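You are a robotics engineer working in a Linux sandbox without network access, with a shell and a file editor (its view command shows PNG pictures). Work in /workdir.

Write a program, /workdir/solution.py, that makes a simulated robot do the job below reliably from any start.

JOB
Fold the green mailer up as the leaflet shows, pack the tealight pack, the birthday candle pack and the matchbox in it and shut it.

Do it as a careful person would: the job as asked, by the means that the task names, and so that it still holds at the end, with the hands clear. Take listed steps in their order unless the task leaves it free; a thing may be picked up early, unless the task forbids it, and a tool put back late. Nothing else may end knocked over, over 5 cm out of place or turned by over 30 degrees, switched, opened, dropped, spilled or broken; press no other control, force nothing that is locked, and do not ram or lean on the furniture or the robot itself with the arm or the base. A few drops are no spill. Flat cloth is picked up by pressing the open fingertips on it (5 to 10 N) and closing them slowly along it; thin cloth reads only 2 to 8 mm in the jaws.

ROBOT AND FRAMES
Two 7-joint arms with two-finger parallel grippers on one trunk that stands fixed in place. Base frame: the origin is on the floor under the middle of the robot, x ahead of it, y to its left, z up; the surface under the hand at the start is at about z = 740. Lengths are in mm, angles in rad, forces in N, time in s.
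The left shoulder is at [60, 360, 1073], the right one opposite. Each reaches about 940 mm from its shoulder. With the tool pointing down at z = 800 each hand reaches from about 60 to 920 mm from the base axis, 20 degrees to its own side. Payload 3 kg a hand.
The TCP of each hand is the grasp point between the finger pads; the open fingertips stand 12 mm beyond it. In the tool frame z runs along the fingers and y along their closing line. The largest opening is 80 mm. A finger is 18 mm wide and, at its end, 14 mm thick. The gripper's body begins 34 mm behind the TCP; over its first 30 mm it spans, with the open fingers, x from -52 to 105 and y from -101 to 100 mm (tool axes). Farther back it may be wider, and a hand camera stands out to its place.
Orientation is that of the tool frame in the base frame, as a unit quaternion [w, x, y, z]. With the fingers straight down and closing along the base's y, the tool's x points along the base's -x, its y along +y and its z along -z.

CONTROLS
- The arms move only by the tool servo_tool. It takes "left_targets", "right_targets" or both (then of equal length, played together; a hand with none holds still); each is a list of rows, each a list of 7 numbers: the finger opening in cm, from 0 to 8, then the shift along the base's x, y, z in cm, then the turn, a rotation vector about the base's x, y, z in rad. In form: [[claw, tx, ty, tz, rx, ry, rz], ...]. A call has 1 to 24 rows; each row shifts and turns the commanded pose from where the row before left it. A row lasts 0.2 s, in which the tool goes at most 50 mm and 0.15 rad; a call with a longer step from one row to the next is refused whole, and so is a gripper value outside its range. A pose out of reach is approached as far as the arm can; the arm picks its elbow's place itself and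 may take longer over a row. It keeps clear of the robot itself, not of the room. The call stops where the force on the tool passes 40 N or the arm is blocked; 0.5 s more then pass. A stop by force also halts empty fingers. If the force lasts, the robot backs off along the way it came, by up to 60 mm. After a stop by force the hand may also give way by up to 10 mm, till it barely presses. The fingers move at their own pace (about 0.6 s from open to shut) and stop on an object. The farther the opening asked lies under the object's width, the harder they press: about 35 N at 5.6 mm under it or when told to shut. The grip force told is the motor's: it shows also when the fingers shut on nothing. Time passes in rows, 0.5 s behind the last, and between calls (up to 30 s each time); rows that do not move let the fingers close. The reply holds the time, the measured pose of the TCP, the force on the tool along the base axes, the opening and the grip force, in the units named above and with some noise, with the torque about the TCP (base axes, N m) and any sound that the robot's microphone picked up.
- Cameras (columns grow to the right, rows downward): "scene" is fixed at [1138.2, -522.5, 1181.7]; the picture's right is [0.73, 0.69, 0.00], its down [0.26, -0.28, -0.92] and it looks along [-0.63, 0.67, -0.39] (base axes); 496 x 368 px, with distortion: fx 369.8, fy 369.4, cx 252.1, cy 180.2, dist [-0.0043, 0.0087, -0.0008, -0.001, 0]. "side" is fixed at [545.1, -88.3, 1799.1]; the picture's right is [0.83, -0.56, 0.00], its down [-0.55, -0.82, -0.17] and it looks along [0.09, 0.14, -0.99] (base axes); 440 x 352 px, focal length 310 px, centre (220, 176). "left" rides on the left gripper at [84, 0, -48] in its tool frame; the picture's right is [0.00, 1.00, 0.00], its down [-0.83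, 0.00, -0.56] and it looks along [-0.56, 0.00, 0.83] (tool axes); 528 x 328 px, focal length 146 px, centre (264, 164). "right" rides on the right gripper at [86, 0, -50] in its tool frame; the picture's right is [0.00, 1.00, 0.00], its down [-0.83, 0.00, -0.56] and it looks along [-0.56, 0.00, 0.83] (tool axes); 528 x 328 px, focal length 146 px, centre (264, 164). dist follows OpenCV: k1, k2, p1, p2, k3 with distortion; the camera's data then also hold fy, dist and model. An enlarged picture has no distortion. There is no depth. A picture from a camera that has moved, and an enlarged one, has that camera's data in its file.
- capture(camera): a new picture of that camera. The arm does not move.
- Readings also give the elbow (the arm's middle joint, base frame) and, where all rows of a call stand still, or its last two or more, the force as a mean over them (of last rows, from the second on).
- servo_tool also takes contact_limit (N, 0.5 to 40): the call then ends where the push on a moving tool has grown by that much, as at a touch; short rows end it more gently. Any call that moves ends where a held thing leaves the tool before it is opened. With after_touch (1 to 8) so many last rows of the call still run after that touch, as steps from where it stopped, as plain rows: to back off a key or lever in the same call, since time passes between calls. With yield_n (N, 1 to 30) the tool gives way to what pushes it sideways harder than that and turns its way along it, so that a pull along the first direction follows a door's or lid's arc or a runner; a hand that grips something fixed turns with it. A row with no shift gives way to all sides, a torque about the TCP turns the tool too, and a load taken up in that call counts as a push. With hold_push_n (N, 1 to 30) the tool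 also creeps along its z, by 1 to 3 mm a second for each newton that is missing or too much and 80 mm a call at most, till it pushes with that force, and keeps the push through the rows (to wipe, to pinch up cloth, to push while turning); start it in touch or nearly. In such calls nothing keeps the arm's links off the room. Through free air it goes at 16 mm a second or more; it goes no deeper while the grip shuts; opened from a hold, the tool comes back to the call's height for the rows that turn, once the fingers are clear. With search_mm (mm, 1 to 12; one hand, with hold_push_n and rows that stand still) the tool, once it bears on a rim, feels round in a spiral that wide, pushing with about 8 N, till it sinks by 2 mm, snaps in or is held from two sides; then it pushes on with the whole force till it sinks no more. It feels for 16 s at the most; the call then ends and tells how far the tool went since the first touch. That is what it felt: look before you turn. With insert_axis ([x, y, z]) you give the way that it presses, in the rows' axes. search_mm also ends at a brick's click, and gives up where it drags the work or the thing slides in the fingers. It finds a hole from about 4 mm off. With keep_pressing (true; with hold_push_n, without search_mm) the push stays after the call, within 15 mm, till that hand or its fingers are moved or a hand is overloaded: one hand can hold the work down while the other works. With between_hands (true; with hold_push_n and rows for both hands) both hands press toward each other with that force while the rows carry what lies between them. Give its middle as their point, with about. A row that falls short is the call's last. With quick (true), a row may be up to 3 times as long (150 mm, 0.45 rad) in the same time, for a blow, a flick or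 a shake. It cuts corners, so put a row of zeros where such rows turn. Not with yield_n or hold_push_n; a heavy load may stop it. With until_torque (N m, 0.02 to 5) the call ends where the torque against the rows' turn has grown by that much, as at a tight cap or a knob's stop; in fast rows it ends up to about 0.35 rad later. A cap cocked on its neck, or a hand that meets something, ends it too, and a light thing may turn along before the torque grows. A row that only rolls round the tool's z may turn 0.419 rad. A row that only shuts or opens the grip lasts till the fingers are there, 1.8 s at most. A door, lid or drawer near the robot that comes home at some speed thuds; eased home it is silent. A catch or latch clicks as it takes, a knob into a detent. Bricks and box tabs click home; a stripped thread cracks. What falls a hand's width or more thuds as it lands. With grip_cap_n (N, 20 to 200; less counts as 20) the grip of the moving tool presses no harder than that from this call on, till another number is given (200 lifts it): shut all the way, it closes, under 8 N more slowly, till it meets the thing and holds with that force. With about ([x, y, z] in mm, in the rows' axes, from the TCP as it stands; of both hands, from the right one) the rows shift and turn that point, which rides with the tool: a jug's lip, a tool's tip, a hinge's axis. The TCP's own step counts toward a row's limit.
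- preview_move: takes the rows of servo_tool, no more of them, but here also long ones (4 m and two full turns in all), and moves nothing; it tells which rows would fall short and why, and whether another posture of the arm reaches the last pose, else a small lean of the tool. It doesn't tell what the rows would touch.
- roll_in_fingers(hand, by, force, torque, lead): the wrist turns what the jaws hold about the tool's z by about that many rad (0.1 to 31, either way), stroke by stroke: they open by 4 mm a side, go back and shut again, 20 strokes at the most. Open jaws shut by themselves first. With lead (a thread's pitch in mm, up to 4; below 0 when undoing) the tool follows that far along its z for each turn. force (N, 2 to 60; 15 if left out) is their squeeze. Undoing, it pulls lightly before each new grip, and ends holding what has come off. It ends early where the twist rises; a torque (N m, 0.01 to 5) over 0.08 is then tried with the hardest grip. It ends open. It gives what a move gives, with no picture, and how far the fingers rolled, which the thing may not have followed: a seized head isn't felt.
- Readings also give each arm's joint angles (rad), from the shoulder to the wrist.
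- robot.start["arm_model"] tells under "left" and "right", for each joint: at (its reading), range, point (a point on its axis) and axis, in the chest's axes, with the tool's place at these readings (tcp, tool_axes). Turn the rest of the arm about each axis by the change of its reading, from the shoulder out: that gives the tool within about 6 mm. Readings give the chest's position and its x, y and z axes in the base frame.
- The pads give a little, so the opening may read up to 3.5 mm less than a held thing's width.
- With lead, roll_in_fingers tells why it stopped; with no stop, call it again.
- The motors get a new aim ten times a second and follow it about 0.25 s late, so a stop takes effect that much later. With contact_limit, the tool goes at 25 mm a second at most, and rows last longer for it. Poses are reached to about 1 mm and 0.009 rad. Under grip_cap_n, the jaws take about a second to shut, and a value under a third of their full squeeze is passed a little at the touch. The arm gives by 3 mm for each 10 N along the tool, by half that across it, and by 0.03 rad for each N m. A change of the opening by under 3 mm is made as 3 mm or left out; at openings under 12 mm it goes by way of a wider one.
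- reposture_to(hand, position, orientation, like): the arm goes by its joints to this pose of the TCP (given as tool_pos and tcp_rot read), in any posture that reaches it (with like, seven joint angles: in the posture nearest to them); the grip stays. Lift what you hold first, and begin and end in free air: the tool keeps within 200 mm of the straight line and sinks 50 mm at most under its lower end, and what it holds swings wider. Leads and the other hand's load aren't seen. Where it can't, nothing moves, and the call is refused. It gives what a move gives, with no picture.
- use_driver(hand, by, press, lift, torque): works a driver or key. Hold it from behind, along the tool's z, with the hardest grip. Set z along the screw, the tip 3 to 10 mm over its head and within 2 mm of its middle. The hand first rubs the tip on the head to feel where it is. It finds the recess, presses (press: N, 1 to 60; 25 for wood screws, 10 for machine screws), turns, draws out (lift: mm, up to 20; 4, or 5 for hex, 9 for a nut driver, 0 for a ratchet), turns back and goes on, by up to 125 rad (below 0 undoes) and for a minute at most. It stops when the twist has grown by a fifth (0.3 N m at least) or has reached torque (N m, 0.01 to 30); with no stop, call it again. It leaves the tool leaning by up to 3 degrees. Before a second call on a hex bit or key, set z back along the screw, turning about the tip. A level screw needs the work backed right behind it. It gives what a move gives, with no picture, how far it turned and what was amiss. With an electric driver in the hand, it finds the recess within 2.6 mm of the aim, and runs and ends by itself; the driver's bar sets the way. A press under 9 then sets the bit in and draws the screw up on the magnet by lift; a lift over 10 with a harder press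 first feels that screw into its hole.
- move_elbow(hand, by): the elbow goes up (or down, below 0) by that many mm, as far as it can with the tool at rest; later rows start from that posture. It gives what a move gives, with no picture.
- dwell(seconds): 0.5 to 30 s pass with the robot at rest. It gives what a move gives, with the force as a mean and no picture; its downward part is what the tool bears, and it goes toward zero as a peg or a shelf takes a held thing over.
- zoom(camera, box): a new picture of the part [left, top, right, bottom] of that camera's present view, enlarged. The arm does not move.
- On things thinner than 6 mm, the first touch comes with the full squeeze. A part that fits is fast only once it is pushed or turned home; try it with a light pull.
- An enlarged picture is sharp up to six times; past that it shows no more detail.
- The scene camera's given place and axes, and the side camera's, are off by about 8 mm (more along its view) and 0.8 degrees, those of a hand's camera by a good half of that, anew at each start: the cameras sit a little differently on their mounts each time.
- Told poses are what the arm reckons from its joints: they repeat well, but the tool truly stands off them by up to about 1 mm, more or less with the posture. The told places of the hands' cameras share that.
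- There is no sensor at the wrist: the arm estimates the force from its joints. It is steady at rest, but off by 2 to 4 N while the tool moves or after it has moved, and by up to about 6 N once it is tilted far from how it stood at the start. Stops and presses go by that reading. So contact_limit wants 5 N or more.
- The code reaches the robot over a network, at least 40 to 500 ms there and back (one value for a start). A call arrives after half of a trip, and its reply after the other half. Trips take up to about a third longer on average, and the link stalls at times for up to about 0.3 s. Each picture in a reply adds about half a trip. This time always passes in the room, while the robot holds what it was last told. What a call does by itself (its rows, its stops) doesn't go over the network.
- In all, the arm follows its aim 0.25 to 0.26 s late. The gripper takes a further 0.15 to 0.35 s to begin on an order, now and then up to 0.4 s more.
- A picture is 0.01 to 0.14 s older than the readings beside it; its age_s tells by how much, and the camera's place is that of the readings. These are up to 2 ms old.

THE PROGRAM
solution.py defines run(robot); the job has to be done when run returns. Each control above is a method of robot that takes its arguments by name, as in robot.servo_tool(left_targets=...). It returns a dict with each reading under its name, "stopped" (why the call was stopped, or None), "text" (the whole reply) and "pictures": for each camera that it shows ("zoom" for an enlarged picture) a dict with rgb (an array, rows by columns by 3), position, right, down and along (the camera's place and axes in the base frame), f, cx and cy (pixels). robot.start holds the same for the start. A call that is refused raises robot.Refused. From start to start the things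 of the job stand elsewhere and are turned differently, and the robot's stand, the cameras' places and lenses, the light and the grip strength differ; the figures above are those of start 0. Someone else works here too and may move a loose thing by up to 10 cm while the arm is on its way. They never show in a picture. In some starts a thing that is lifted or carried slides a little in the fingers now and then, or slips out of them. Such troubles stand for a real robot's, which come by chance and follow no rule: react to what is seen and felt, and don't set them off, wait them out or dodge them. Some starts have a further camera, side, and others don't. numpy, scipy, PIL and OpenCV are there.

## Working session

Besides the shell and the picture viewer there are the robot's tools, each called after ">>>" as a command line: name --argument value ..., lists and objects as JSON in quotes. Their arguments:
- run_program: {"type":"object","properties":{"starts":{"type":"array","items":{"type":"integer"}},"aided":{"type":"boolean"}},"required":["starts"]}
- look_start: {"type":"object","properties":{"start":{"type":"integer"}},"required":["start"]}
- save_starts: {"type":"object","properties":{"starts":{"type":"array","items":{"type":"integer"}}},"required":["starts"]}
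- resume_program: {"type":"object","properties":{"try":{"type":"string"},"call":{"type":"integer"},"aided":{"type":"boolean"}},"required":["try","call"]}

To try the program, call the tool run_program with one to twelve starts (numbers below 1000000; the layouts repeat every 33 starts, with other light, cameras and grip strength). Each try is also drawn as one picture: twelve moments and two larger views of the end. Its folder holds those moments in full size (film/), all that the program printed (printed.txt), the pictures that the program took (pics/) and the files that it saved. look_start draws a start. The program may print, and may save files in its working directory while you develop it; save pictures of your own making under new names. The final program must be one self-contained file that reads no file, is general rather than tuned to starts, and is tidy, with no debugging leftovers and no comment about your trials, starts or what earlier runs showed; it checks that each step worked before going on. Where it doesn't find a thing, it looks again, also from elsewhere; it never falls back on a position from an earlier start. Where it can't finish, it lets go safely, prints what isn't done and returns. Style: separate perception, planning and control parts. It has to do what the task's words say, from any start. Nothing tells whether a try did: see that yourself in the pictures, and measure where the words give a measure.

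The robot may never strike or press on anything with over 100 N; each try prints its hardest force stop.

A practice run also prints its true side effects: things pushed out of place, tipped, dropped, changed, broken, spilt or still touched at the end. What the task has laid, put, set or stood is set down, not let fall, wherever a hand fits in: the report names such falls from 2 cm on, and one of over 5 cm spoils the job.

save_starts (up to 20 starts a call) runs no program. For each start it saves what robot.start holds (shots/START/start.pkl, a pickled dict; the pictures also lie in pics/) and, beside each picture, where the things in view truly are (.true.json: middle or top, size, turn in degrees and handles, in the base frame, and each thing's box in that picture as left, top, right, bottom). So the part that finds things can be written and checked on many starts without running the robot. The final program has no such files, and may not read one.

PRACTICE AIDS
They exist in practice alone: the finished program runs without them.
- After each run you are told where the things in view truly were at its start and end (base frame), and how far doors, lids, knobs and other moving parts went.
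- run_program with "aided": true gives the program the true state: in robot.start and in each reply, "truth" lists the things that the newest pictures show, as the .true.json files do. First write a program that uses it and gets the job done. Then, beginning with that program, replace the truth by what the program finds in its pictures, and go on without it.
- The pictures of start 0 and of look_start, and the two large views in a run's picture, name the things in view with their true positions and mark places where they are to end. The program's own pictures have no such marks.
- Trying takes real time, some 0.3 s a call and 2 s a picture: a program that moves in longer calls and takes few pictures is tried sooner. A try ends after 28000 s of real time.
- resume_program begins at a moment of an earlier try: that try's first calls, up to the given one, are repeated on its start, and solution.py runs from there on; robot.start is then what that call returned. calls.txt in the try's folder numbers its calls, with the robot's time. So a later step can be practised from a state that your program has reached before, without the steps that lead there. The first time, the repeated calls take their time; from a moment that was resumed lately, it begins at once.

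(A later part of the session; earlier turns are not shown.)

```bash
cd /workdir && wc -l src/*.py dev/*.py && cat mk.sh && cat src/a_geometry.py
```

```text
   206 src/a_geometry.py
   126 src/b_arm.py
   363 src/c_perception.py
   516 src/d_moves.py
   169 src/e_planner.py
   277 src/e_steps.py
   112 src/f_control.py
    49 src/g_job.py
    72 dev/aid.py
     8 dev/chk.py
    22 dev/e1.py
    26 dev/e10.py
    20 dev/e11.py
    16 dev/e2.py
    17 dev/e3.py
    28 dev/e4.py
    16 dev/e5.py
    18 dev/e6.py
    32 dev/e7.py
    20 dev/e8.py
    28 dev/e9.py
    36 dev/exp.py
    79 dev/geo.py
    41 dev/kin.py
    20 dev/lay.py
   105 dev/lib0.py
    14 dev/mkworlds.py
   100 dev/off.py
    55 dev/old_ear.py
    17 dev/p1.py
    25 dev/p2.py
    26 dev/seq.py
    27 dev/sim.py
    12 dev/util.py
     2 dev/x1.py
    15 dev/x2.py
     4 dev/x3.py
     4 dev/x4.py
    10 dev/x5.py
     6 dev/x6.py
    28 dev/x7.py
    22 dev/x8.py
  2789 total
#!/bin/bash
cd /workdir; cat src/[a-g]_*.py dev/aid.py "$@" > solution.py
"""Folds the green mailer, packs the three small packs into it and shuts it.

Parts: geometry and models, perception, planning, control, and the job itself.
Lengths are in mm and angles in degrees, except for joint angles (rad).
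The mailer frame has its origin on the table under the middle of the box's
base, x along its long side, y towards the lid and z up.
"""
import copy
import functools
import itertools
import math
import re
from collections import namedtuple

import cv2
import numpy as np
from scipy import ndimage, optimize, spatial
from scipy.spatial.transform import Rotation

HANDS = ("left", "right")
TABLE_Z = 740.0
UP = np.array([0.0, 0.0, 1.0])


class Failure(Exception):
    """A step that cannot be done or did not work."""


# ----------------------------------------------------------------- geometry

def turn(axis, degrees):
    axis = np.eye(3)["xyz".index(axis)] if isinstance(axis, str) else unit(axis)
    return Rotation.from_rotvec(axis * math.radians(degrees)).as_matrix()


def unit(v):
    return np.asarray(v, float) / np.linalg.norm(v)


def heading(degrees):
    return np.array([math.cos(math.radians(degrees)), math.sin(math.radians(degrees)), 0.0])


def cos_sin(degrees):
    return math.cos(math.radians(degrees)), math.sin(math.radians(degrees))


def rigid(R=np.eye(3), p=(0, 0, 0)):
    T = np.eye(4)
    T[:3, :3], T[:3, 3] = R, p
    return T


def apply(T, points):
    return np.asarray(points, float) @ T[:3, :3].T + T[:3, 3]


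def on_table(x, y, yaw):
    return rigid(turn("z", yaw), (x, y, TABLE_Z))


def yaw_of(T):
    return math.degrees(math.atan2(T[1, 0], T[0, 0]))


def wrap(degrees):
    return (degrees + 180.0) % 360.0 - 180.0


def ramp(x, *knots):
    """Piecewise linear function through the knots (x, value)."""
    return float(np.interp(x, *zip(*knots)))


def inside(polygon, points):
    """Signed distance of points to a polygon in the plane, positive within."""
    outline = np.asarray(polygon, np.float32)
    return np.array([cv2.pointPolygonTest(outline, (float(x), float(y)), True)
                     for x, y in np.asarray(points)[:, :2]])


def along_outline(polygon, spacing):
    corners = np.asarray(polygon, float)
    parts = []
    for a, b in zip(corners, np.roll(corners, -1, 0)):
        n = max(1, round(np.linalg.norm(b - a) / spacing))
        parts.append(a + (b - a) * np.arange(n)[:, None] / n)
    return np.vstack(parts)


def within_outline(polygon, spacing, margin=0.0):
    low, high = np.min(polygon, 0), np.max(polygon, 0)
    axes = [np.linspace(a, b, 2 * max(1, round((b - a) / spacing)) + 1)[1::2] for a, b in zip(low, high)]
    grid = np.stack(np.meshgrid(*axes), -1).reshape(-1, 2)
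    return grid[inside(polygon, grid) > margin]


def at_height(points, z):
    return np.c_[points, np.full(len(points), float(z))]


class Pose(namedtuple("Pose", "p R w")):
    """Place and axes of a tool, and the opening of its jaws."""

    def moved(self, shift):
        return Pose(self.p + np.asarray(shift, float), self.R, self.w)

    def backed(self, distance):
        return self.moved(-distance * self.R[:, 2])

    def opened(self, w):
        return Pose(self.p, self.R, w)

    def under(self, T):
        return Pose(apply(T, self.p), T[:3, :3] @ self.R, self.w)

    def mirrored(self):
        flip = np.diag([-1.0, 1.0, 1.0])
        return Pose(flip @ self.p, flip @ self.R @ np.diag([1.0, -1.0, 1.0]), self.w)

    def steps_to(self, other, shift, angle):
        """How many equal steps of at most that shift and angle (rad) lead to the other pose."""
        turned = Rotation.from_matrix(other.R @ self.R.T).magnitude()
        return max(1, math.ceil(max(np.linalg.norm(other.p - self.p) / shift, turned / angle) - 1e-6))

    def towards(self, other, part):
        vector = Rotation.from_matrix(other.R @ self.R.T).as_rotvec()
        R = Rotation.from_rotvec(vector * part).as_matrix() @ self.R
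        return Pose(self.p + (other.p - self.p) * part, R, other.w)


def subdivide(paths, shift, angle):
    """Cuts paths of poses that are played together into short steps; the first poses are left out."""
    length = max(len(path) for path in paths.values())
    padded = {key: list(path) + [path[-1]] * (length - len(path)) for key, path in paths.items()}
    steps = {key: [] for key in paths}
    for i in range(1, length):
        n = max(path[i - 1].steps_to(path[i], shift, angle) for path in padded.values())
        for key, path in padded.items():
            steps[key] += [path[i - 1].towards(path[i], (k + 1) / n) for k in range(n)]
    return steps


# ------------------------------------------------------- model of the mailer

CARD = 3.0
Panel = namedtuple("Panel", "parent hinge axis outline")


def rectangle(x0, x1, y0, y1):
    return [(x0, y0), (x1, y0), (x1, y1), (x0, y1)]


def mailer_panels():
    """The panels of the flat blank; the names of the side panels end in the sign of their x."""
    ear = [(85, 61.5), (137, 61.5), (139, 64), (139, 106), (115, 119.5), (85, 121)]
    wing = [(77, 126), (87, 128.5), (98, 134), (109, 143), (117.5, 152), (124.5, 163), (132, 177),
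            (132, 211.5), (77, 232)]
    tuck = [(72, 238.6), (72, 277), (69, 287), (62, 294), (52, 297)]
    notch = [(-11, -123.4), (-8, -116), (0, -112.4), (8, -116), (11, -123.4)]
    panels = {
        "base": Panel(None, None, None, rectangle(-88.3, 88.3, -59, 59)),
        "front": Panel("base", (0, -59), (-1, 0), [(-85, -123.4)] + notch + [(85, -123.4), (85, -59), (-85, -59)]),
        "back": Panel("base", (0, 59), (1, 0), rectangle(-85, 85, 59, 124)),
        "lid": Panel("back", (0, 124), (1, 0), rectangle(-77, 77, 124, 238.6)),
        "tuck": Panel("lid", (0, 238.6), (1, 0), tuck + [(-x, y) for x, y in tuck[::-1]]),
    }
    for side, g in (("+", 1), ("-", -1)):
        for name, parent, x, outline in (
                ("front_ear", "front", 85, [(x, -y) for x, y in ear]),
                ("back_ear", "back", 85, ear),
                ("outer", "base", 88.3, rectangle(88.3, 153.2, -60.5, 60.5)),
                ("top", "outer" + side, 153.2, rectangle(153.2, 160, -56, 56)),
                ("inner", "top" + side, 160, [(160, -56), (222, -53), (222, 53), (160, 56)]),
                ("wing", "lid", 77, wing)):
            panels[name + side] = Panel(parent, (g * x, 0), (0, -g), [(g * x, y) for x, y in outline])
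    return panels


PANELS = mailer_panels()
PANEL_POINTS = {name: at_height(np.vstack([along_outline(p.outline, 12), within_outline(p.outline, 20)]), CARD / 2)
                for name, p in PANELS.items()}


def panel_frames(folds):
    """For each panel, the motion from the flat blank to its place with these fold angles."""
    frames = {"base": np.eye(4)}
    for name, panel in PANELS.items():
        if panel.parent:
            c, s = cos_sin(folds.get(name, 0.0))
            ax, ay = panel.axis
            K = np.array([[0, 0, ay], [0, 0, -ax], [-ay, ax, 0]], float)
            R = np.eye(3) + s * K + (1 - c) * K @ K
            hinge = np.array([*panel.hinge, CARD / 2])
            frames[name] = frames[panel.parent] @ rigid(R, hinge - R @ hinge)
    return frames


def mailer_points(folds):
    return np.vstack([apply(T, PANEL_POINTS[name]) for name, T in panel_frames(folds).items()])


def other_side(name):
    return name.translate(str.maketrans("+-", "-+"))
```

```bash
cd /workdir && cat src/b_arm.py src/d_moves.py
```

```text
# ---------------------------------------------------------- model of an arm

TIP, PALM, FINGER = 12.0, 34.0, 14.0
HAND_BALLS = np.array(
    [(0, y, z, r) for y in (-76, -38, 0, 38, 76) for z, r in ((-56, 27), (-80, 31))]
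    + [(-34, 0, -52, 22), (-34, 0, -70, 22), (94, 0, -62, 22), (58, 0, -80, 22), (0, 0, -125, 48), (0, 0, -165, 48)], float)
FINGER_ROOM = [(0, y, -16, 20) for y in (-45, 0, 45)]


def hand_balls(pose):
    """Balls (x, y, z, radius) that cover a hand with its fingers."""
    fingers = [(0, side * (pose.w / 2 + y), z, r) for side in (1, -1) for y, z, r in ((7, 2, 11), (8, -12, 12), (15, -26, 15))]
    balls = np.vstack([HAND_BALLS, fingers])
    return np.c_[apply(rigid(pose.R, pose.p), balls[:, :3]), balls[:, 3]]


class Arm:
    """Kinematics of one arm, for many postures at once, and balls that cover it."""

    def __init__(self, start, hand):
        model = start["arm_model"][hand]
        chest = rigid(np.array(start["chest axes"], float).T, start["chest position"])
        self.rest = np.array(model["at"], float)
        self.low, self.high = np.array(model["range"], float).T
        self.point = apply(chest, model["point"])
        self.axis = np.array([unit(chest[:3, :3] @ a) for a in model["axis"]])
        axes = Rotation.from_matrix(np.array(model["tool_axes"], float).T).as_matrix()
        self.tool = chest @ rigid(axes, model["tcp"])
        self.cross = np.array([np.cross(np.eye(3), a) for a in self.axis])
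        self.sign = 1 if hand == "right" else -1
        balls = self.cover()
        self.link = np.array([b[0] for b in balls])
        self.centre = np.array([b[1] for b in balls])
        self.radius = np.array([b[2] for b in balls], float)

    def cover(self):
        shoulder, elbow, wrist = self.point[1], self.point[3], self.point[5]
        fore = self.axis[4] * np.sign(self.axis[4] @ (wrist - elbow))
        side, across = self.axis[5] * self.sign, np.cross(fore, self.axis[5])
        z = self.tool[:3, 2]
        flange = self.tool[:3, 3] - 207 * z
        balls = [(0, shoulder - UP * t, 85) for t in (0, 120, 240)]
        balls += [(2, shoulder + unit(self.point[2] - shoulder) * t, 70) for t in (100, 200, 280)]
        balls += [(3, elbow + self.axis[3] * t, 66) for t in (-55, 0, 55)]
        balls += [(4, wrist - fore * t + side * y, r) for t, y, r in (
            (330, 0, 60), (280, 0, 60), (230, 0, 60), (180, 25, 58), (135, 58, 50), (90, 85, 42), (55, 92, 40), (0, 55, 56))]
        balls += [(4, wrist + 20 * d + 100 * side, 35) for d in (fore, -fore, across, -across)]
        balls += [(5, wrist + unit(flange - wrist) * t + side * y, 56) for t, y in ((0, 5), (0, -35), (44, -25))]
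        balls += [(5, flange + z * t, 50) for t in (-38, 0)]
        fittings = [(-46, -46 * self.sign, -122, 32), (0, 60 * self.sign, -112, 18), (0, 90 * self.sign, -112, 18)]
        return balls + [(6, apply(self.tool, b[:3]), b[3]) for b in fittings + list(HAND_BALLS) + FINGER_ROOM]

    def links(self, q):
        d = (np.atleast_2d(q) - self.rest)[:, :, None, None]
        steps = np.zeros(d.shape[:2] + (4, 4))
        steps[..., :3, :3] = np.eye(3) + np.sin(d) * self.cross + (1 - np.cos(d)) * (self.cross @ self.cross)
        steps[..., :3, 3] = self.point - np.einsum("njab,jb->nja", steps[..., :3, :3], self.point)
        steps[..., 3, 3] = 1
        for j in range(1, 7):
            steps[:, j] = steps[:, j - 1] @ steps[:, j]
        return steps

    def pose(self, q, w=0.0):
        T = self.links(q)[0, 6] @ self.tool
        return Pose(T[:3, 3], T[:3, :3], w)

    def balls(self, q):
        T = self.links(q)[:, self.link]
        return np.einsum("nkab,kb->nka", T[..., :3, :3], self.centre) + T[..., :3, 3]

    def body(self, q, pose):
        """Balls (x, y, z, radius) that cover the arm in one posture, with its hand at a pose."""
        return np.vstack([np.c_[self.balls(q)[0], self.radius][:-len(HAND_BALLS) - len(FINGER_ROOM)], hand_balls(pose)])

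    def solve(self, q, pose, rounds):
        """Moves the postures q to a pose by least joint motion, as the robot's controller does."""
        for i in range(rounds + 1):
            T = self.links(q)
            tool = T[:, 6] @ self.tool
            error = np.c_[(pose.p - tool[:, :3, 3]) / 300,
                          Rotation.from_matrix(pose.R @ tool[:, :3, :3].transpose(0, 2, 1)).as_rotvec()]
            size = np.linalg.norm(error, axis=1)
            if i == rounds or size.max() < 1e-3:
                return q, size < 0.01
            axis = np.einsum("njab,jb->nja", T[..., :3, :3], self.axis)
            point = np.einsum("njab,jb->nja", T[..., :3, :3], self.point) + T[..., :3, 3]
            J = np.concatenate([np.cross(axis, tool[:, None, :3, 3] - point) / 300, axis], 2)
            error *= np.minimum(1, 0.4 / np.maximum(size, 1e-9))[:, None]
            weights = np.linalg.solve(J.transpose(0, 2, 1) @ J + 1e-3 * np.eye(6), error[..., None])
            q = np.clip(q + (J @ weights)[..., 0], self.low, self.high)

    def postures(self, pose):
        """Distinct postures with the elbow up that reach a pose."""
        offset = pose.p - self.point[0]
        bearing = math.atan2(offset[1], offset[0]) * self.axis[0][2]
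        seeds = np.array([(bearing + swing, 0.3, -swing, 1.9, twist, 1.1, spin)
                          for swing in np.linspace(-1.5, 1.5, 7) for twist in (-1.4, 0, 1.4)
                          for spin in (-2.8, -0.8, 1.2)])
        q, reached = self.solve(seeds, pose, 30)
        found = []
        for posture in q[reached]:
            if all(np.abs(posture - other).max() > 0.2 for other in found):
                found.append(posture)
        return np.array(found).reshape(-1, 7)

    def freedom(self, q):
        """Distance of each posture from the joints' limits and from the stretched elbow."""
        return np.minimum(np.minimum(q - self.low, (self.high - q) * [1, 1, 1, 2.5, 1, 1, 1]).min(-1), q[..., 3] - 0.65)

    def own_gap(self, balls):
        near, far = self.link == 6, (self.link <= 3) | ((self.link == 4) & (self.radius >= 58))
        return gap(balls[..., near, :], self.radius[near], balls[..., far, :], self.radius[far])


def gap(centres_a, radii_a, centres_b, radii_b):
    """Least distance between two sets of balls; leading axes are kept."""
    squares = ((centres_a ** 2).sum(-1)[..., :, None] + (centres_b ** 2).sum(-1)[..., None, :]
               - 2 * centres_a @ np.swapaxes(centres_b, -1, -2))
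    return (np.sqrt(np.maximum(squares, 0)) - radii_a[:, None] - radii_b).min((-1, -2))


def clearance(balls, tree):
    """How far each of the balls (x, y, z, radius) is from the points of a tree, up to a hand's width."""
    return np.minimum(tree.query(balls[..., :3], distance_upper_bound=180)[0] - balls[..., 3], 90)


# ------------------------------------------ planning: the moves of each step
# A step is a script for a working hand and a holding hand, written in the
# mailer frame for the side of positive x and mirrored for the other.

FIRM, GENTLE = 200, 20
Move = namedtuple("Move", "work hold step rest limit push grip click dwell width free note",
                  defaults=((), (), 45.0, 0, None, None, FIRM, False, 0.0, None, False, None))
ARM_STIFFNESS = 3.0
RIM, GRIP_DEPTH = 66.5, 11.0
WALLS_UP = [{"front": 85, "back": 82, "lid": -12}]


class Script:
    def __init__(self, moves, states, penalty=0.0):
        self.moves, self.states, self.penalty = moves, states, penalty

    def mirrored(self):
        moves = [m._replace(work=[p.mirrored() for p in m.work], hold=[p.mirrored() for p in m.hold]) for m in self.moves]
        return Script(moves, [{other_side(k): v for k, v in folds.items()} for folds in self.states], self.penalty)

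    def on(self, side):
        return self if side == "+" else self.mirrored()

    def card(self):
        return np.vstack([mailer_points(folds)[::2] for folds in self.states])

    def paths(self):
        """Both hands' poses in step with each other, from cruising height down and up again."""
        paths = {role: [getattr(self.moves[0], role)[0]] for role in ("work", "hold") if getattr(self.moves[0], role)}
        for move in self.moves:
            for i in range(max(len(move.work), len(move.hold))):
                for role, path in paths.items():
                    poses = getattr(move, role)
                    path.append(poses[min(i, len(poses) - 1)] if poses else path[-1])
        paths = {role: [cruising(path[0])] + path[1:] + [cruising(path[-1])] for role, path in paths.items()}
        return {role: paths[role][:1] + path for role, path in subdivide(paths, 50, 0.25).items()}

    def balls(self):
        return np.vstack([hand_balls(pose) for path in self.paths.values() for pose in path])

    def pressed(self):
        """The places where the holding hand bears on the table."""
        tips = np.vstack([hand_balls(pose)[[-6, -3], :3] for pose in self.paths.get("hold", [])] + [np.zeros((1, 3))])
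        return tips[tips[:, 2] < 15]

    def misses_card(self):
        """Whether the working hand keeps off the mailer in the moves that may not touch it."""
        poses, last = [], self.paths["work"][0]
        for move in self.moves:
            if move.free:
                poses += subdivide({"work": [last, *move.work]}, 25, 0.2)["work"]
            last = move.work[-1] if move.work else last
        return not poses or clearance(np.vstack([hand_balls(pose) for pose in poses]), spatial.cKDTree(self.card)).min() > 10


CRUISE = 300.0


def lowest_point(pose):
    balls = hand_balls(pose)
    return (balls[:, 2] - balls[:, 3]).min()


def cruising(pose):
    """The pose lifted, in the mailer frame, over all that stands on the table."""
    return pose.moved(UP * max(0.0, CRUISE - lowest_point(pose)))


def spaced(first, last, step):
    return np.linspace(first, last, math.ceil(abs(last - first) / step) + 1)


def downward(camera):
    """Fingers down, with the camera's side of the hand at this heading."""
    return turn("z", camera) @ np.diag([1.0, -1.0, -1.0])


def leaning(R, towards, degrees):
    return turn(heading(towards + 90), degrees) @ R


def placed(point, R, w, local=(0, 0, TIP)):
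    """The pose that puts a point of the tool at a place."""
    return Pose(np.asarray(point, float) - R @ np.asarray(local, float), R, w)


def on_panel(folds, name, x, y, z=CARD / 2):
    return apply(panel_frames(folds)[name], (x, y, z))


def outer_face(point, push, camera, slope, w=0.0, overlap=0.0):
    """A finger's outer face at a point, facing the heading push and leaning back by slope."""
    R = leaning(downward(push + 90 * camera), push + 180, slope)
    return placed(point, R, w, (0, camera * (w / 2 + FINGER), TIP - overlap))


def poking(point, push, R):
    """The shut fingertips behind a point of a panel that they push along its normal push."""
    local = R.T @ push
    return placed(point - push * (9 * abs(local[0]) + FINGER * abs(local[1])), R, 0.0)


class Press:
    """Both open fingertips pressing card on the table; the wrist leans to the heading towards."""

    def __init__(self, x, y, towards, lean=38.0, newtons=14.0, w=80.0):
        R = leaning(downward(towards + 180), towards, lean)
        self.touching = placed((x, y, CARD - 0.8), R, w, (-9 if lean > 0 else 9, 0, TIP))
        self.over = self.touching.moved(UP * 25)
        self.newtons = newtons

    def down(self):
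        return [Move(hold=[self.touching.moved(UP * 5)], step=12),
                Move(hold=[self.touching.moved(-UP * self.newtons / ARM_STIFFNESS)], step=1.5)]

    def up(self):
        return [Move(hold=[self.over])]


class WallGrip:
    """Jaws round a wall, which they hold upright and press on the table; grip gives their pose
    for an angle of the wall and an opening."""

    def __init__(self, grip, angle, newtons=9.0):
        self.grip, self.angle, self.sink = grip, angle, UP * newtons / ARM_STIFFNESS
        self.over = grip(angle, 40).backed(30).moved(UP * 15)

    def down(self):
        return [Move(hold=[self.grip(self.angle, 40)], step=12), Move(hold=[self.grip(self.angle, 0)], rest=4),
                Move(hold=[self.grip(self.angle, 0).moved(-self.sink / 2), self.grip(90, 0).moved(-self.sink)], step=3)]

    def up(self):
        return [Move(hold=[self.grip(90, 0)]), Move(hold=[self.grip(90, 40)], rest=3),
                Move(hold=[self.grip(90, 40).backed(30).moved(UP * 15)], step=15)]


class Pinch:
    """Jaws round a panel, where it stands."""

    def __init__(self, grip):
        self.grip = grip
        self.over = grip.opened(60).backed(45)

    def down(self):
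        return [Move(hold=[self.grip.opened(60)], step=12), Move(hold=[self.grip], rest=4), Move(hold=[self.grip.moved(-UP)])]

    def up(self):
        return [Move(hold=[self.grip.opened(60)], rest=3), Move(hold=[self.over], step=15)]


def front_grip(folds, x, lean, camera):
    return WallGrip(lambda angle, w: pinching({"front": angle}, "front", x, -116, 270 - lean, camera, w), folds["front"])


def ear_grip(folds, elevation):
    """Holds the back wall by its ear of negative x, as long as that is not turned in."""
    return WallGrip(lambda angle, w: pinching({"back": angle}, "back_ear+", 127, 98, elevation, -1, w).mirrored(),
                    folds["back"], 12.0)


class Flap:
    """A finger's outer face working a flap that lies on the table and points to the heading out."""

    def __init__(self, x, y, out, length, camera, w=80.0):
        self.hinge, self.out, self.length, self.camera, self.w = np.array([x, y, 0.0]), out, length, camera, w

    def finger(self, angle, radius, slope, feed=0.0, overlap=0.0):
        c, s = cos_sin(angle)
        point = self.hinge + heading(self.out) * (radius * c + CARD / 2 * s - feed) + UP * (CARD / 2 * (1 - c) + radius * s)
        return outer_face(point, self.out + 180, self.camera, slope, self.w, overlap)

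    def at(self, angle, slid=5.0):
        """The finger pushing the flap, once that is off the table."""
        if angle >= 90:
            return self.finger(angle, self.length - 11, 0, slid)
        return self.finger(angle, self.length, ramp(angle, (10, 0), (42, 6), (60, 10), (90, 0)), slid,
                           ramp(angle, (10, 6), (20, 11)))

    def lift(self, top, slid=5.0):
        """The finger bears on the cut edge and takes it up by friction, then pushes on to the angle top."""
        apart = self.finger(0, self.length + 7, -1)
        arc = [self.finger(a, self.length - ramp(a, (0, 4), (42, 3)), ramp(a, (0, -1), (6, 0), (42, 6)),
                           ramp(a, (0, 0), (6, 3), (42, 7))) for a in range(0, 43, 2)]
        onward = [self.finger(a, self.length, ramp(a, (42, 6), (60, 10), (90, 0)), ramp(a, (42, 9), (75, slid)),
                              ramp(a, (42, 2), (85, 11))) if a < 90 else self.at(a, slid)
                  for a in spaced(50, top, 10)]
< truncated lines 318-388 >
...))
            scripts.append(Script(held(hold, wing.over(), moves), [{"front": 85, "wing+": 90}]).on(side))
    return scripts


def fold_back(side):
    """Swings the back wall far over by the lid's wing; the lid is bent back, so that it stays out of the way."""
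    def grip(back, lid, wing, w=0.0):
        return pinching({"back": back, "lid": lid, "wing+": wing}, "wing+", 115, 200, elevation, camera, w)

    def swung(back):
        lid = ramp(back, (0, 0), (30, -5), (105, -26), (155, -42))
        return grip(back, lid, ramp(back, (0, 74), (40, 60), (100, 30)))

    scripts = []
    hold = base_holder(-32)
    for elevation, camera in ((30, -1), (15, -1), (15, 1)):
        moves = [Move(work=[grip(0, 0, 72, 50).backed(45)], hold=[hold.over]), *hold.down(),
                 Move(work=[grip(0, 0, 72, 50)], step=12), Move(work=[swung(0)], rest=5, note="gripped"),
                 Move(work=[swung(back) for back in spaced(0, 116, 8)], step=12, note="upright"),
                 Move(work=[swung(118)], rest=1),
                 Move(hold=[hold.over, hold.over.moved((0, 0, 50)), hold.over.moved((-40, -70, 110))], step=25, note="left"),
                 Move(work=[swung(back) for back in spaced(122, 152, 6)], step=8, dwell=7.0, note="pushed"),
                 Move(work=[grip(back, ramp(back, (90, -15), (155, -42)), 30) for back in spaced(145, 90, 10)], step=12),
                 Move(work=[grip(90, -15, 30, 50)], rest=4), Move(work=[grip(90, -15, 30, 50).backed(50)], step=15)]
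        scripts.append(Script(moves, [{"front": 85}]).on(side))
    return scripts


EAR_POKES = {  # by the ear's angle: the heading of the wrist and its lean
    "front": [((0, -30, 35), (90, -30, 35), (125, -28, 28))],
    "back": [((0, -5, 41), (20, -5, 40), (40, -5, 35), (60, -15, 25), (80, -38, 15), (100, -48, 15), (125, -68, 15))],
}


def fold_ear(wall, side, folds, first):
    """Turns an ear of an upright wall in, and far enough for it to stay in. The fingertips keep to one
    spot on the ear, for any sliding would tip the wall."""
    name, sign = wall + "_ear+", 1 if wall == "back" else -1
    found = folds[wall] if first or wall == "back" else 90

    def poke(ear):
        towards, lean = (np.interp(ear, *np.array(style).T[[0, k]]) for k in (1, 2))
        T = panel_frames({wall: ramp(ear, (10, found), (70, max(found, 87))), name: ear})[name]
        return poking(apply(T, (132.5, sign * 91, 0)), T[:3, 2], leaning(downward(towards), towards, lean))

    holds = [flap_holder(x) for x in (-170, -205)] if first else [front_grip(folds, -60, 40, camera) for camera in (-1, 1)]
    scripts = []
    for style in EAR_POKES[wall]:
        behind = poke(0).moved((2, 20 * sign, 0))
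        moves = [Move(work=[behind], step=20), Move(work=[poke(ear) for ear in spaced(0, 126, 9)], step=9, dwell=6.0, note="pushed"),
                 Move(work=[poke(ear) for ear in (110, 90, 70, 58)] + [poke(58).backed(40)], step=14)]
        scripts += [Script(held(hold, behind.moved((35, 0, 35)), moves), WALLS_UP).on(side) for hold in holds]
    return scripts


def raise_side(side, folds):
    """Stands the tip of a side flap up as a handle, and carries the outer wall up by it."""
    def grip(outer, w=0.0):
        inner = ramp(outer, (0, 56), (20, 46), (88, 15))
        return pinching({"outer+": outer, "top+": 8, "inner+": inner}, "inner+", 211, 0, 0, -1, w)

    flap = Flap(160, 0, 0, 62, 1)
    moves = flap.lift(95) + [
        Move(work=[flap.at(70), flap.at(40).moved((10, 0, 0)), flap.at(40).moved((10, 0, 35))], step=12),
        Move(work=[grip(0, 70).backed(45)]), Move(work=[grip(0, 70)], step=12), Move(work=[grip(0)], rest=4),
        Move(work=[grip(outer) for outer in spaced(0, 88, 8)], step=10, dwell=4.0, note="carried"),
        Move(work=[grip(outer) for outer in (75, 65, 55)], step=12), Move(work=[grip(55, 50)], rest=3),
        Move(work=[grip(55, 50).backed(45)], step=15)]
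    return [Script(held(front_grip(folds, -60, 40, camera), flap.over(), moves), WALLS_UP).on(side)
            for camera in (-1, 1)]


def roll_side(side, folds, first):
    """Rolls a raised side flap over the ears. One finger bends the inner wall over and down while the
    other backs the outer wall; the palm flattens the wall's top, and the jaws bring the tabs to their slots."""
    def astride(z, slope, w, x=90.3):
        return placed((x, 0, z), leaning(downward(270), 0, slope), w, (0, -w / 2, TIP))

    def upright(z, w):
        return Pose(np.array([84.5, 0.0, z]), downward(270), w)

    moves = [
        Move(work=[astride(38, 35, 60, 120)], step=10),
        Move(work=[astride(37, 35, 60)], step=6, note="backed"),
        Move(work=[astride(35, 28, 56), astride(32, 20, 52), astride(30, 10, 47), astride(29, 0, 42)], step=4, note="over"),
        Move(work=[astride(29, 0, w) for w in range(38, 13, -4)], rest=2, note="closing"),
        Move(work=[upright(39, 14)], step=2), Move(work=[upright(35, 14)], push=14.0, rest=8),
        Move(work=[upright(35, 34)], push=24.0, rest=23, dwell=6.0, note="flat"),
        Move(work=[upright(35, 34)], push=4.0, rest=10), Move(work=[upright(35, 20)], push=4.0, rest=4),
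        Move(work=[upright(35, 0)], push=3.0, rest=10, note="shut"),
        Move(work=[upright(35, 0)], push=18.0, rest=8, grip=GENTLE),
        Move(work=[upright(35, 0)], push=28.0, rest=23, grip=GENTLE, click=True, note="clicked"),
        Move(work=[upright(35, 14)], push=20.0, rest=15, dwell=3.0, note="seated"),
        Move(work=[upright(42, 26)], rest=3), Move(work=[upright(90, 26)], step=12)]
    holds = [ear_grip(folds, elevation) for elevation in (55, 60)] if first else [
        front_grip(folds, -60, 40, camera) for camera in (-1, 1)]
    return [Script(held(hold, astride(38, 35, 60, 250), moves), WALLS_UP).on(side) for hold in holds]


def walled(folds):
    """The fold angles of the box with all four walls done."""
    done = {name + side: 90 for name in ("outer", "top", "inner", "front_ear", "back_ear") for side in "+-"}
    return {**folds, **done}


def pack_grip(size, flip, lean, offset):
    """The open jaws round the top of a pack's long sides, in the pack's frame."""
    point = heading(flip) * offset + UP * (size[2] - GRIP_DEPTH)
    return placed(point, leaning(downward(flip), flip, lean), size[1] + 14)


def at_level(pose, z):
    return Pose(np.array([*pose.p[:2], z]), pose.R, pose.w)


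def carry(width, entry, taking, way, leaving):
    """Takes a pack at the pose taking, carries it along the way and lets it go at the pose leaving."""
    holding = {"grip": GENTLE, "width": width}
    over = at_level(leaving, way[-1].p[2])
    return [Move(work=entry + [at_level(taking, way[0].p[2])], free=True),
            Move(work=[taking.moved(UP * (GRIP_DEPTH + 6))], step=20, free=True, note="hovering"),
            Move(work=[taking.moved(UP * (GRIP_DEPTH + 5))], step=5), Move(work=[taking], step=5, limit=10.0),
            Move(work=[taking.opened(0)], rest=7, **holding),
            Move(work=[at_level(taking, way[0].p[2]).opened(0)], step=15, **holding),
            Move(work=[way[0].opened(0)], step=20, free=True, **holding),
            Move(work=[pose.opened(0) for pose in way[1:] + [over]], step=15, note="holding", **holding),
            Move(work=[over.opened(0)], step=10, **holding),
            Move(work=[leaving.opened(0)], step=10, limit=10.0, **holding),
            Move(work=[leaving.opened(width + 6)], rest=3, grip=GENTLE),
            Move(work=[over.opened(width + 6)], step=15)]


def stow(size, origin, slot, folds, slip=np.eye(4)):
    """Carries a pack round the lid and over the front wall to its slot in the box. There the hand's camera is
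    over the front wall, and the palm stays over the rim. slip is how the pack has moved in the jaws."""
    side = math.copysign(1, origin[0, 3])
    scripts = []
    for gate, lean, flip in itertools.product(((190 * side, -40), (230 * side, -70), (90 * side, -150)), (0, 6), (0, 180)):
        grip = pack_grip(size, flip, lean, slot[1] + 12)
        taking = grip.under(origin)
        leaving = grip.under(rigid(turn("z", 270 - flip), slot) @ np.linalg.inv(slip))
        leaving = at_level(leaving, max(leaving.p[2], RIM + 2.5 + 0.4 * lean - PALM))
        way = [Pose(np.array([*p, RIM + 32]), leaving.R, 0.0) for p in (gate, leaving.p[:2] - (0, 35))]
        entry = [Pose(np.array([*gate, RIM + 90]), taking.R, taking.w)]
        scripts.append(Script(carry(size[1], entry, taking, way, leaving), [folds], lean / 100))
    return scripts


def set_aside(size, origin, goal, folds):
    """Carries a pack to another place on the table."""
    scripts = []
    for lean, flip in itertools.product((0, 8), (0, 180)):
        grip = pack_grip(size, flip, lean, 0)
        leaving = grip.under(goal).moved(UP * 2)
        scripts.append(Script(carry(size[1], [], grip.under(origin), [at_level(leaving, 65)], leaving), [folds]))
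    return scripts


def drag(size, origin, shift, headings, folds):
    """Presses the shut fingertips on a pack and draws it over the table; the wrist leans to one of the headings."""
    scripts = []
    for lean, towards, roll in itertools.product((20, 35, 48), headings, (0, 180)):
        R = leaning(downward(towards + roll), towards, lean)
        touching = placed(origin[:3, 3] + UP * size[2], R, 0.0, (-9 if roll else 9, 0, TIP))
        pressing = touching.moved(-UP * 7 / ARM_STIFFNESS)
        moves = [Move(work=[touching.moved(heading(towards) * 90 + UP * 130), touching.moved(UP * 40)], free=True),
                 Move(work=[touching.moved(UP * 7)], step=15, note="hovering"),
                 Move(work=[touching.moved(UP * 6)], step=15), Move(work=[pressing], step=2, rest=2),
                 Move(work=[pressing.moved(shift)], step=8, rest=2, free=True, note="drawn"),
                 Move(work=[touching.moved(shift + UP * 30)], step=10),
                 Move(work=[cruising(touching.moved(shift + heading(towards) * 40))], free=True)]
        scripts.append(Script(moves, [folds]))
    return scripts


def fold_wing(side, folds):
    """Bends a wing of the lid far over, while the other hand holds the lid by the tuck flap."""
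    lid = {name: folds[name] for name in ("back", "lid", "tuck")}
    first = min(folds["wing" + side], 60) - 10

    def poke(wing):
        T = panel_frames({**lid, "wing+": wing})["wing+"]
        towards = ramp(wing, (0, 15), (60, -15), (120, -45), (153, -55))
        return poking(apply(T, (123, 201, 0)), T[:3, 2], leaning(downward(towards), towards, lean))

    scripts = []
    for (x, elevation, lean), camera in itertools.product(((-15, 110, 40), (-45, 130, 40), (-45, 130, 28)), (1, -1)):
        hold, behind = Pinch(pinching(lid, "tuck", x, 286, elevation, camera, 0.0)), poke(first - 20)
        moves = [Move(work=[behind], step=15),
                 Move(work=[poke(wing) for wing in spaced(first, 153, 9)], step=9, dwell=6.0, note="pushed"),
                 Move(work=[poke(wing) for wing in (130, 110, 90, 70)] + [poke(70).backed(40)], step=14)]
        scripts.append(Script(held(hold, behind.backed(50), moves), [walled(lid)]).on(side))
    return scripts


def bend_tuck(folds):
    """Takes the tuck flap by its edge and turns it over; the lid leans back meanwhile, to spare the wrist."""
    def grip(tuck, w=0.0):
        lid = ramp(tuck, (folds["tuck"], folds["lid"]), (40, -20), (120, -42))
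        return pinching({"back": folds["back"], "lid": lid, "tuck": tuck}, "tuck", 0, 287, elevation, camera, w)

    scripts = []
    for elevation, camera in itertools.product((90, 70, 110), (1, -1)):
        moves = [Move(work=[grip(folds["tuck"], 60).backed(50)]), Move(work=[grip(folds["tuck"], 60)], step=12),
                 Move(work=[grip(folds["tuck"])], rest=4, width=CARD),
                 Move(work=[grip(tuck) for tuck in spaced(folds["tuck"], 120, 8)], step=10, dwell=6.0, note="turned"),
                 Move(work=[grip(tuck) for tuck in (105, 90, 70)], step=12), Move(work=[grip(70, 50)], rest=3),
                 Move(work=[grip(70, 50).backed(45)], step=15)]
        scripts.append(Script(moves, [walled(folds)]))
    return scripts


def shut_lid(folds):
    """Takes the lid and the tuck flap between the fingertips like a roof, creases the flap, lowers both
    till the flap's edge is behind the front wall, and presses the lid home with the rear finger.
    While the lid stands steep, the palm bears on the ridge and keeps the box from sliding."""
    def spots(lid, tuck, front=48.0, rear=48.0):
        frames = panel_frames({"back": 90, "lid": lid, "tuck": tuck})
        return apply(frames["tuck"], (0, 238.6 + front, 0)), apply(frames["lid"], (0, 238.6 - rear, 0))

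    def finger(point, rear, tilt, w):
        return placed(point, leaning(downward(90 + 90 * camera), 270, tilt), w, (0, rear * camera * w / 2, TIP))

    def roof(*state):
        front, rear = spots(*state)
        _, run, rise = rear - front
        return finger(front, -1, math.degrees(math.atan2(rise, run)), math.hypot(run, rise))

    def lowered(lid):
        return roof(lid, ramp(lid, (0, 157), (30, 150), (55, 119), (70, 107)), ramp(lid, (38, 48), (56, 33), (70, 30)))

    def pressing(lid, tilt, w):
        return finger(spots(lid, 0)[1], 1, tilt, w).moved(UP * FINGER * cos_sin(max(0, -tilt))[1])

    found, bent = min(folds["lid"] + folds["back"] - 90, 0), min(folds["tuck"], 110)
    creasing = max(found, -14)
    scripts = []
    for camera in (1, -1):
        down = [finger(spots(ramp(tuck, (bent, found), (145, creasing)), tuck, ramp(tuck, (100, 35), (145, 40)))[0], -1,
                       ramp(tuck, (125, 0), (145, creasing)), ramp(tuck, (125, 72), (145, 50))) for tuck in spaced(bent, 145, 7)]
        crease = [roof(creasing, *state) for state in ((147, 40, 34), (152, 41, 37), (158, 42, 40), (158, 48.5, 47))]
        moves = [Move(work=[down[0].moved(UP * 25)]), Move(work=down, step=6),
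                 Move(work=crease, step=3, rest=2, dwell=6.0),
                 Move(work=[lowered(lid) for lid in spaced(creasing + 3, 38, 3)], step=6),
                 Move(work=[lowered(lid) for lid in spaced(38, 56, 3)], step=5),
                 Move(work=[lowered(lid) for lid in spaced(56, 70, 2)], step=3, limit=15.0, note="in"),
                 Move(work=[pressing(70, 16, w) for w in spaced(lowered(70).w, 66, 4)], step=4, rest=2, note="apart"),
                 Move(work=[pressing(lid, ramp(lid, (70, 16), (76, 0), (88, -16)), 66) for lid in spaced(70, 88, 2)], step=4, limit=20.0, note="low"),
                 Move(work=[pressing(88, -16, w) for w in spaced(66, 22, 4)], step=4, rest=2),
                 Move(work=[pressing(88, tilt, 22) for tilt in spaced(-16, 0, 4)], step=4, note="level"),
                 Move(work=[pressing(90, 0, 22)], push=16.0, rest=15, dwell=6.0, note="shut"),
                 Move(work=[pressing(90, 0, 22).moved(UP * 40)], step=5)]
        scripts.append(Script(moves, [walled(folds)]))
    return scripts
```

```bash
cd /workdir && sed -n 188,266p src/d_moves.py
```

```text
                           ramp(a, (0, 0), (6, 3), (42, 7))) for a in range(0, 43, 2)]
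        onward = [self.finger(a, self.length, ramp(a, (42, 6), (60, 10), (90, 0)), ramp(a, (42, 9), (75, slid)),
                              ramp(a, (42, 2), (85, 11))) if a < 90 else self.at(a, slid)
                  for a in spaced(50, top, 10)]
        return [Move(work=[apart.moved(UP * 6)], step=12),
                Move(work=[apart, self.finger(0, self.length + 1, -1), self.finger(0, self.length - 2, -1)], step=3.5),
                Move(work=arc[:5], step=1.0, rest=3), Move(work=arc[5:], step=3.5, note="caught"),
                Move(work=onward, step=10)]

    def over(self):
        return self.finger(0, self.length + 7, -1).moved(UP * 25)


def pinching(folds, name, x, y, elevation, camera, w):
    """Jaws round a side panel at a point of the flat blank; the wrist lies outward, turned towards the lid."""
    to_wrist, side = heading(elevation), heading(elevation + 90 * camera)
    R = np.c_[side, np.cross(-to_wrist, side), -to_wrist]
    return Pose(np.array([x, y, CARD / 2]), R, w).under(panel_frames(folds)[name])


def flap_holder(x=-195.0):
    """Holds the blank by the flat side flap of negative x, clear of the walls and the lid."""
    return Press(x, 0, 180, 30, 16)


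def base_holder(x):
    """Holds the box by its base, close behind the front wall."""
    return Press(x, -25, 90, -10, 16)


def held(hold, first, moves, entry=None):
    """The moves of the working hand, from the pose first on, while the other hand holds the card down."""
    approach = [entry, first] if entry else [first]
    return [Move(work=approach, hold=[hold.over]), *hold.down(), *moves, *hold.up()]


def fold_front():
    """Lifts the front wall and bends it far over, so that it springs back to upright. The holding
    hand starts on the base and then makes room."""
    scripts = []
    for y, lean in ((125, 30), (150, 15)):
        for side, camera in itertools.product("+-", (1, -1)):
            wall, near, far = Flap(28, -59, 270, 64.4, camera), Press(28, 45, 90, 30), Press(28, y, 90, lean)
            moves = [Move(work=[wall.over()], hold=[near.over]), *near.down(), *wall.lift(62),
                     Move(work=[wall.at(45), wall.at(30, -8)], step=8), *near.up(), Move(hold=[far.over]), *far.down(),
                     Move(work=[wall.at(a) for a in spaced(30, 154, 10)], step=8, dwell=7.0, note="pushed"),
                     Move(work=[wall.at(a) for a in (130, 110, 90, 65)] + [wall.at(65).moved((0, -12, 15))], step=14),
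                     *far.up()]
            scripts.append(Script(moves, [{"front": 90}]).on(side))
    return scripts


def slide(folds, way):
    """Takes the mailer by its front wall and slides it through the places of way, given in its own frame."""
    scripts = []
    for x, lean in ((30, 0), (-30, 0), (30, -25), (-30, 25)):
        for camera in (1, -1):
            grip = pinching(folds, "front", x, -112, 270 - lean, camera, 0.0)
            last = grip.under(way[-1])
            moves = [Move(work=[grip.opened(40).backed(45)]), Move(work=[grip.opened(40)], step=12), Move(work=[grip], rest=4),
                     Move(work=[grip.under(place) for place in way], step=12, rest=2, note="slid"),
                     Move(work=[last.opened(40)], rest=3), Move(work=[last.opened(40).backed(45)], step=15)]
            scripts.append(Script(moves, [folds]))
    return scripts


def stand_wing(side):
    """Lifts a wing of the lid off the table, to serve as a handle for the back wall."""
    scripts = []
    for hold in (Press(-50, 185, 225, 38), Press(-60, 200, 180, 38), Press(-50, 170, 270, 38)):
        for camera in (1, -1):
            wing = Flap(77, 202, 0, 53.8, camera)
            moves = wing.lift(125)
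            moves[-1] = moves[-1]._replace(note="pushed")
            moves.append(Move(work=[wing.at(90), wing.at(50), wing.at(50).moved((12, 0, 10))], step=12))
            scripts.append(Script(held(hold, wing.over(), moves), [{"front": 85, "wing+": 90}]).on(side))
    return scripts
```

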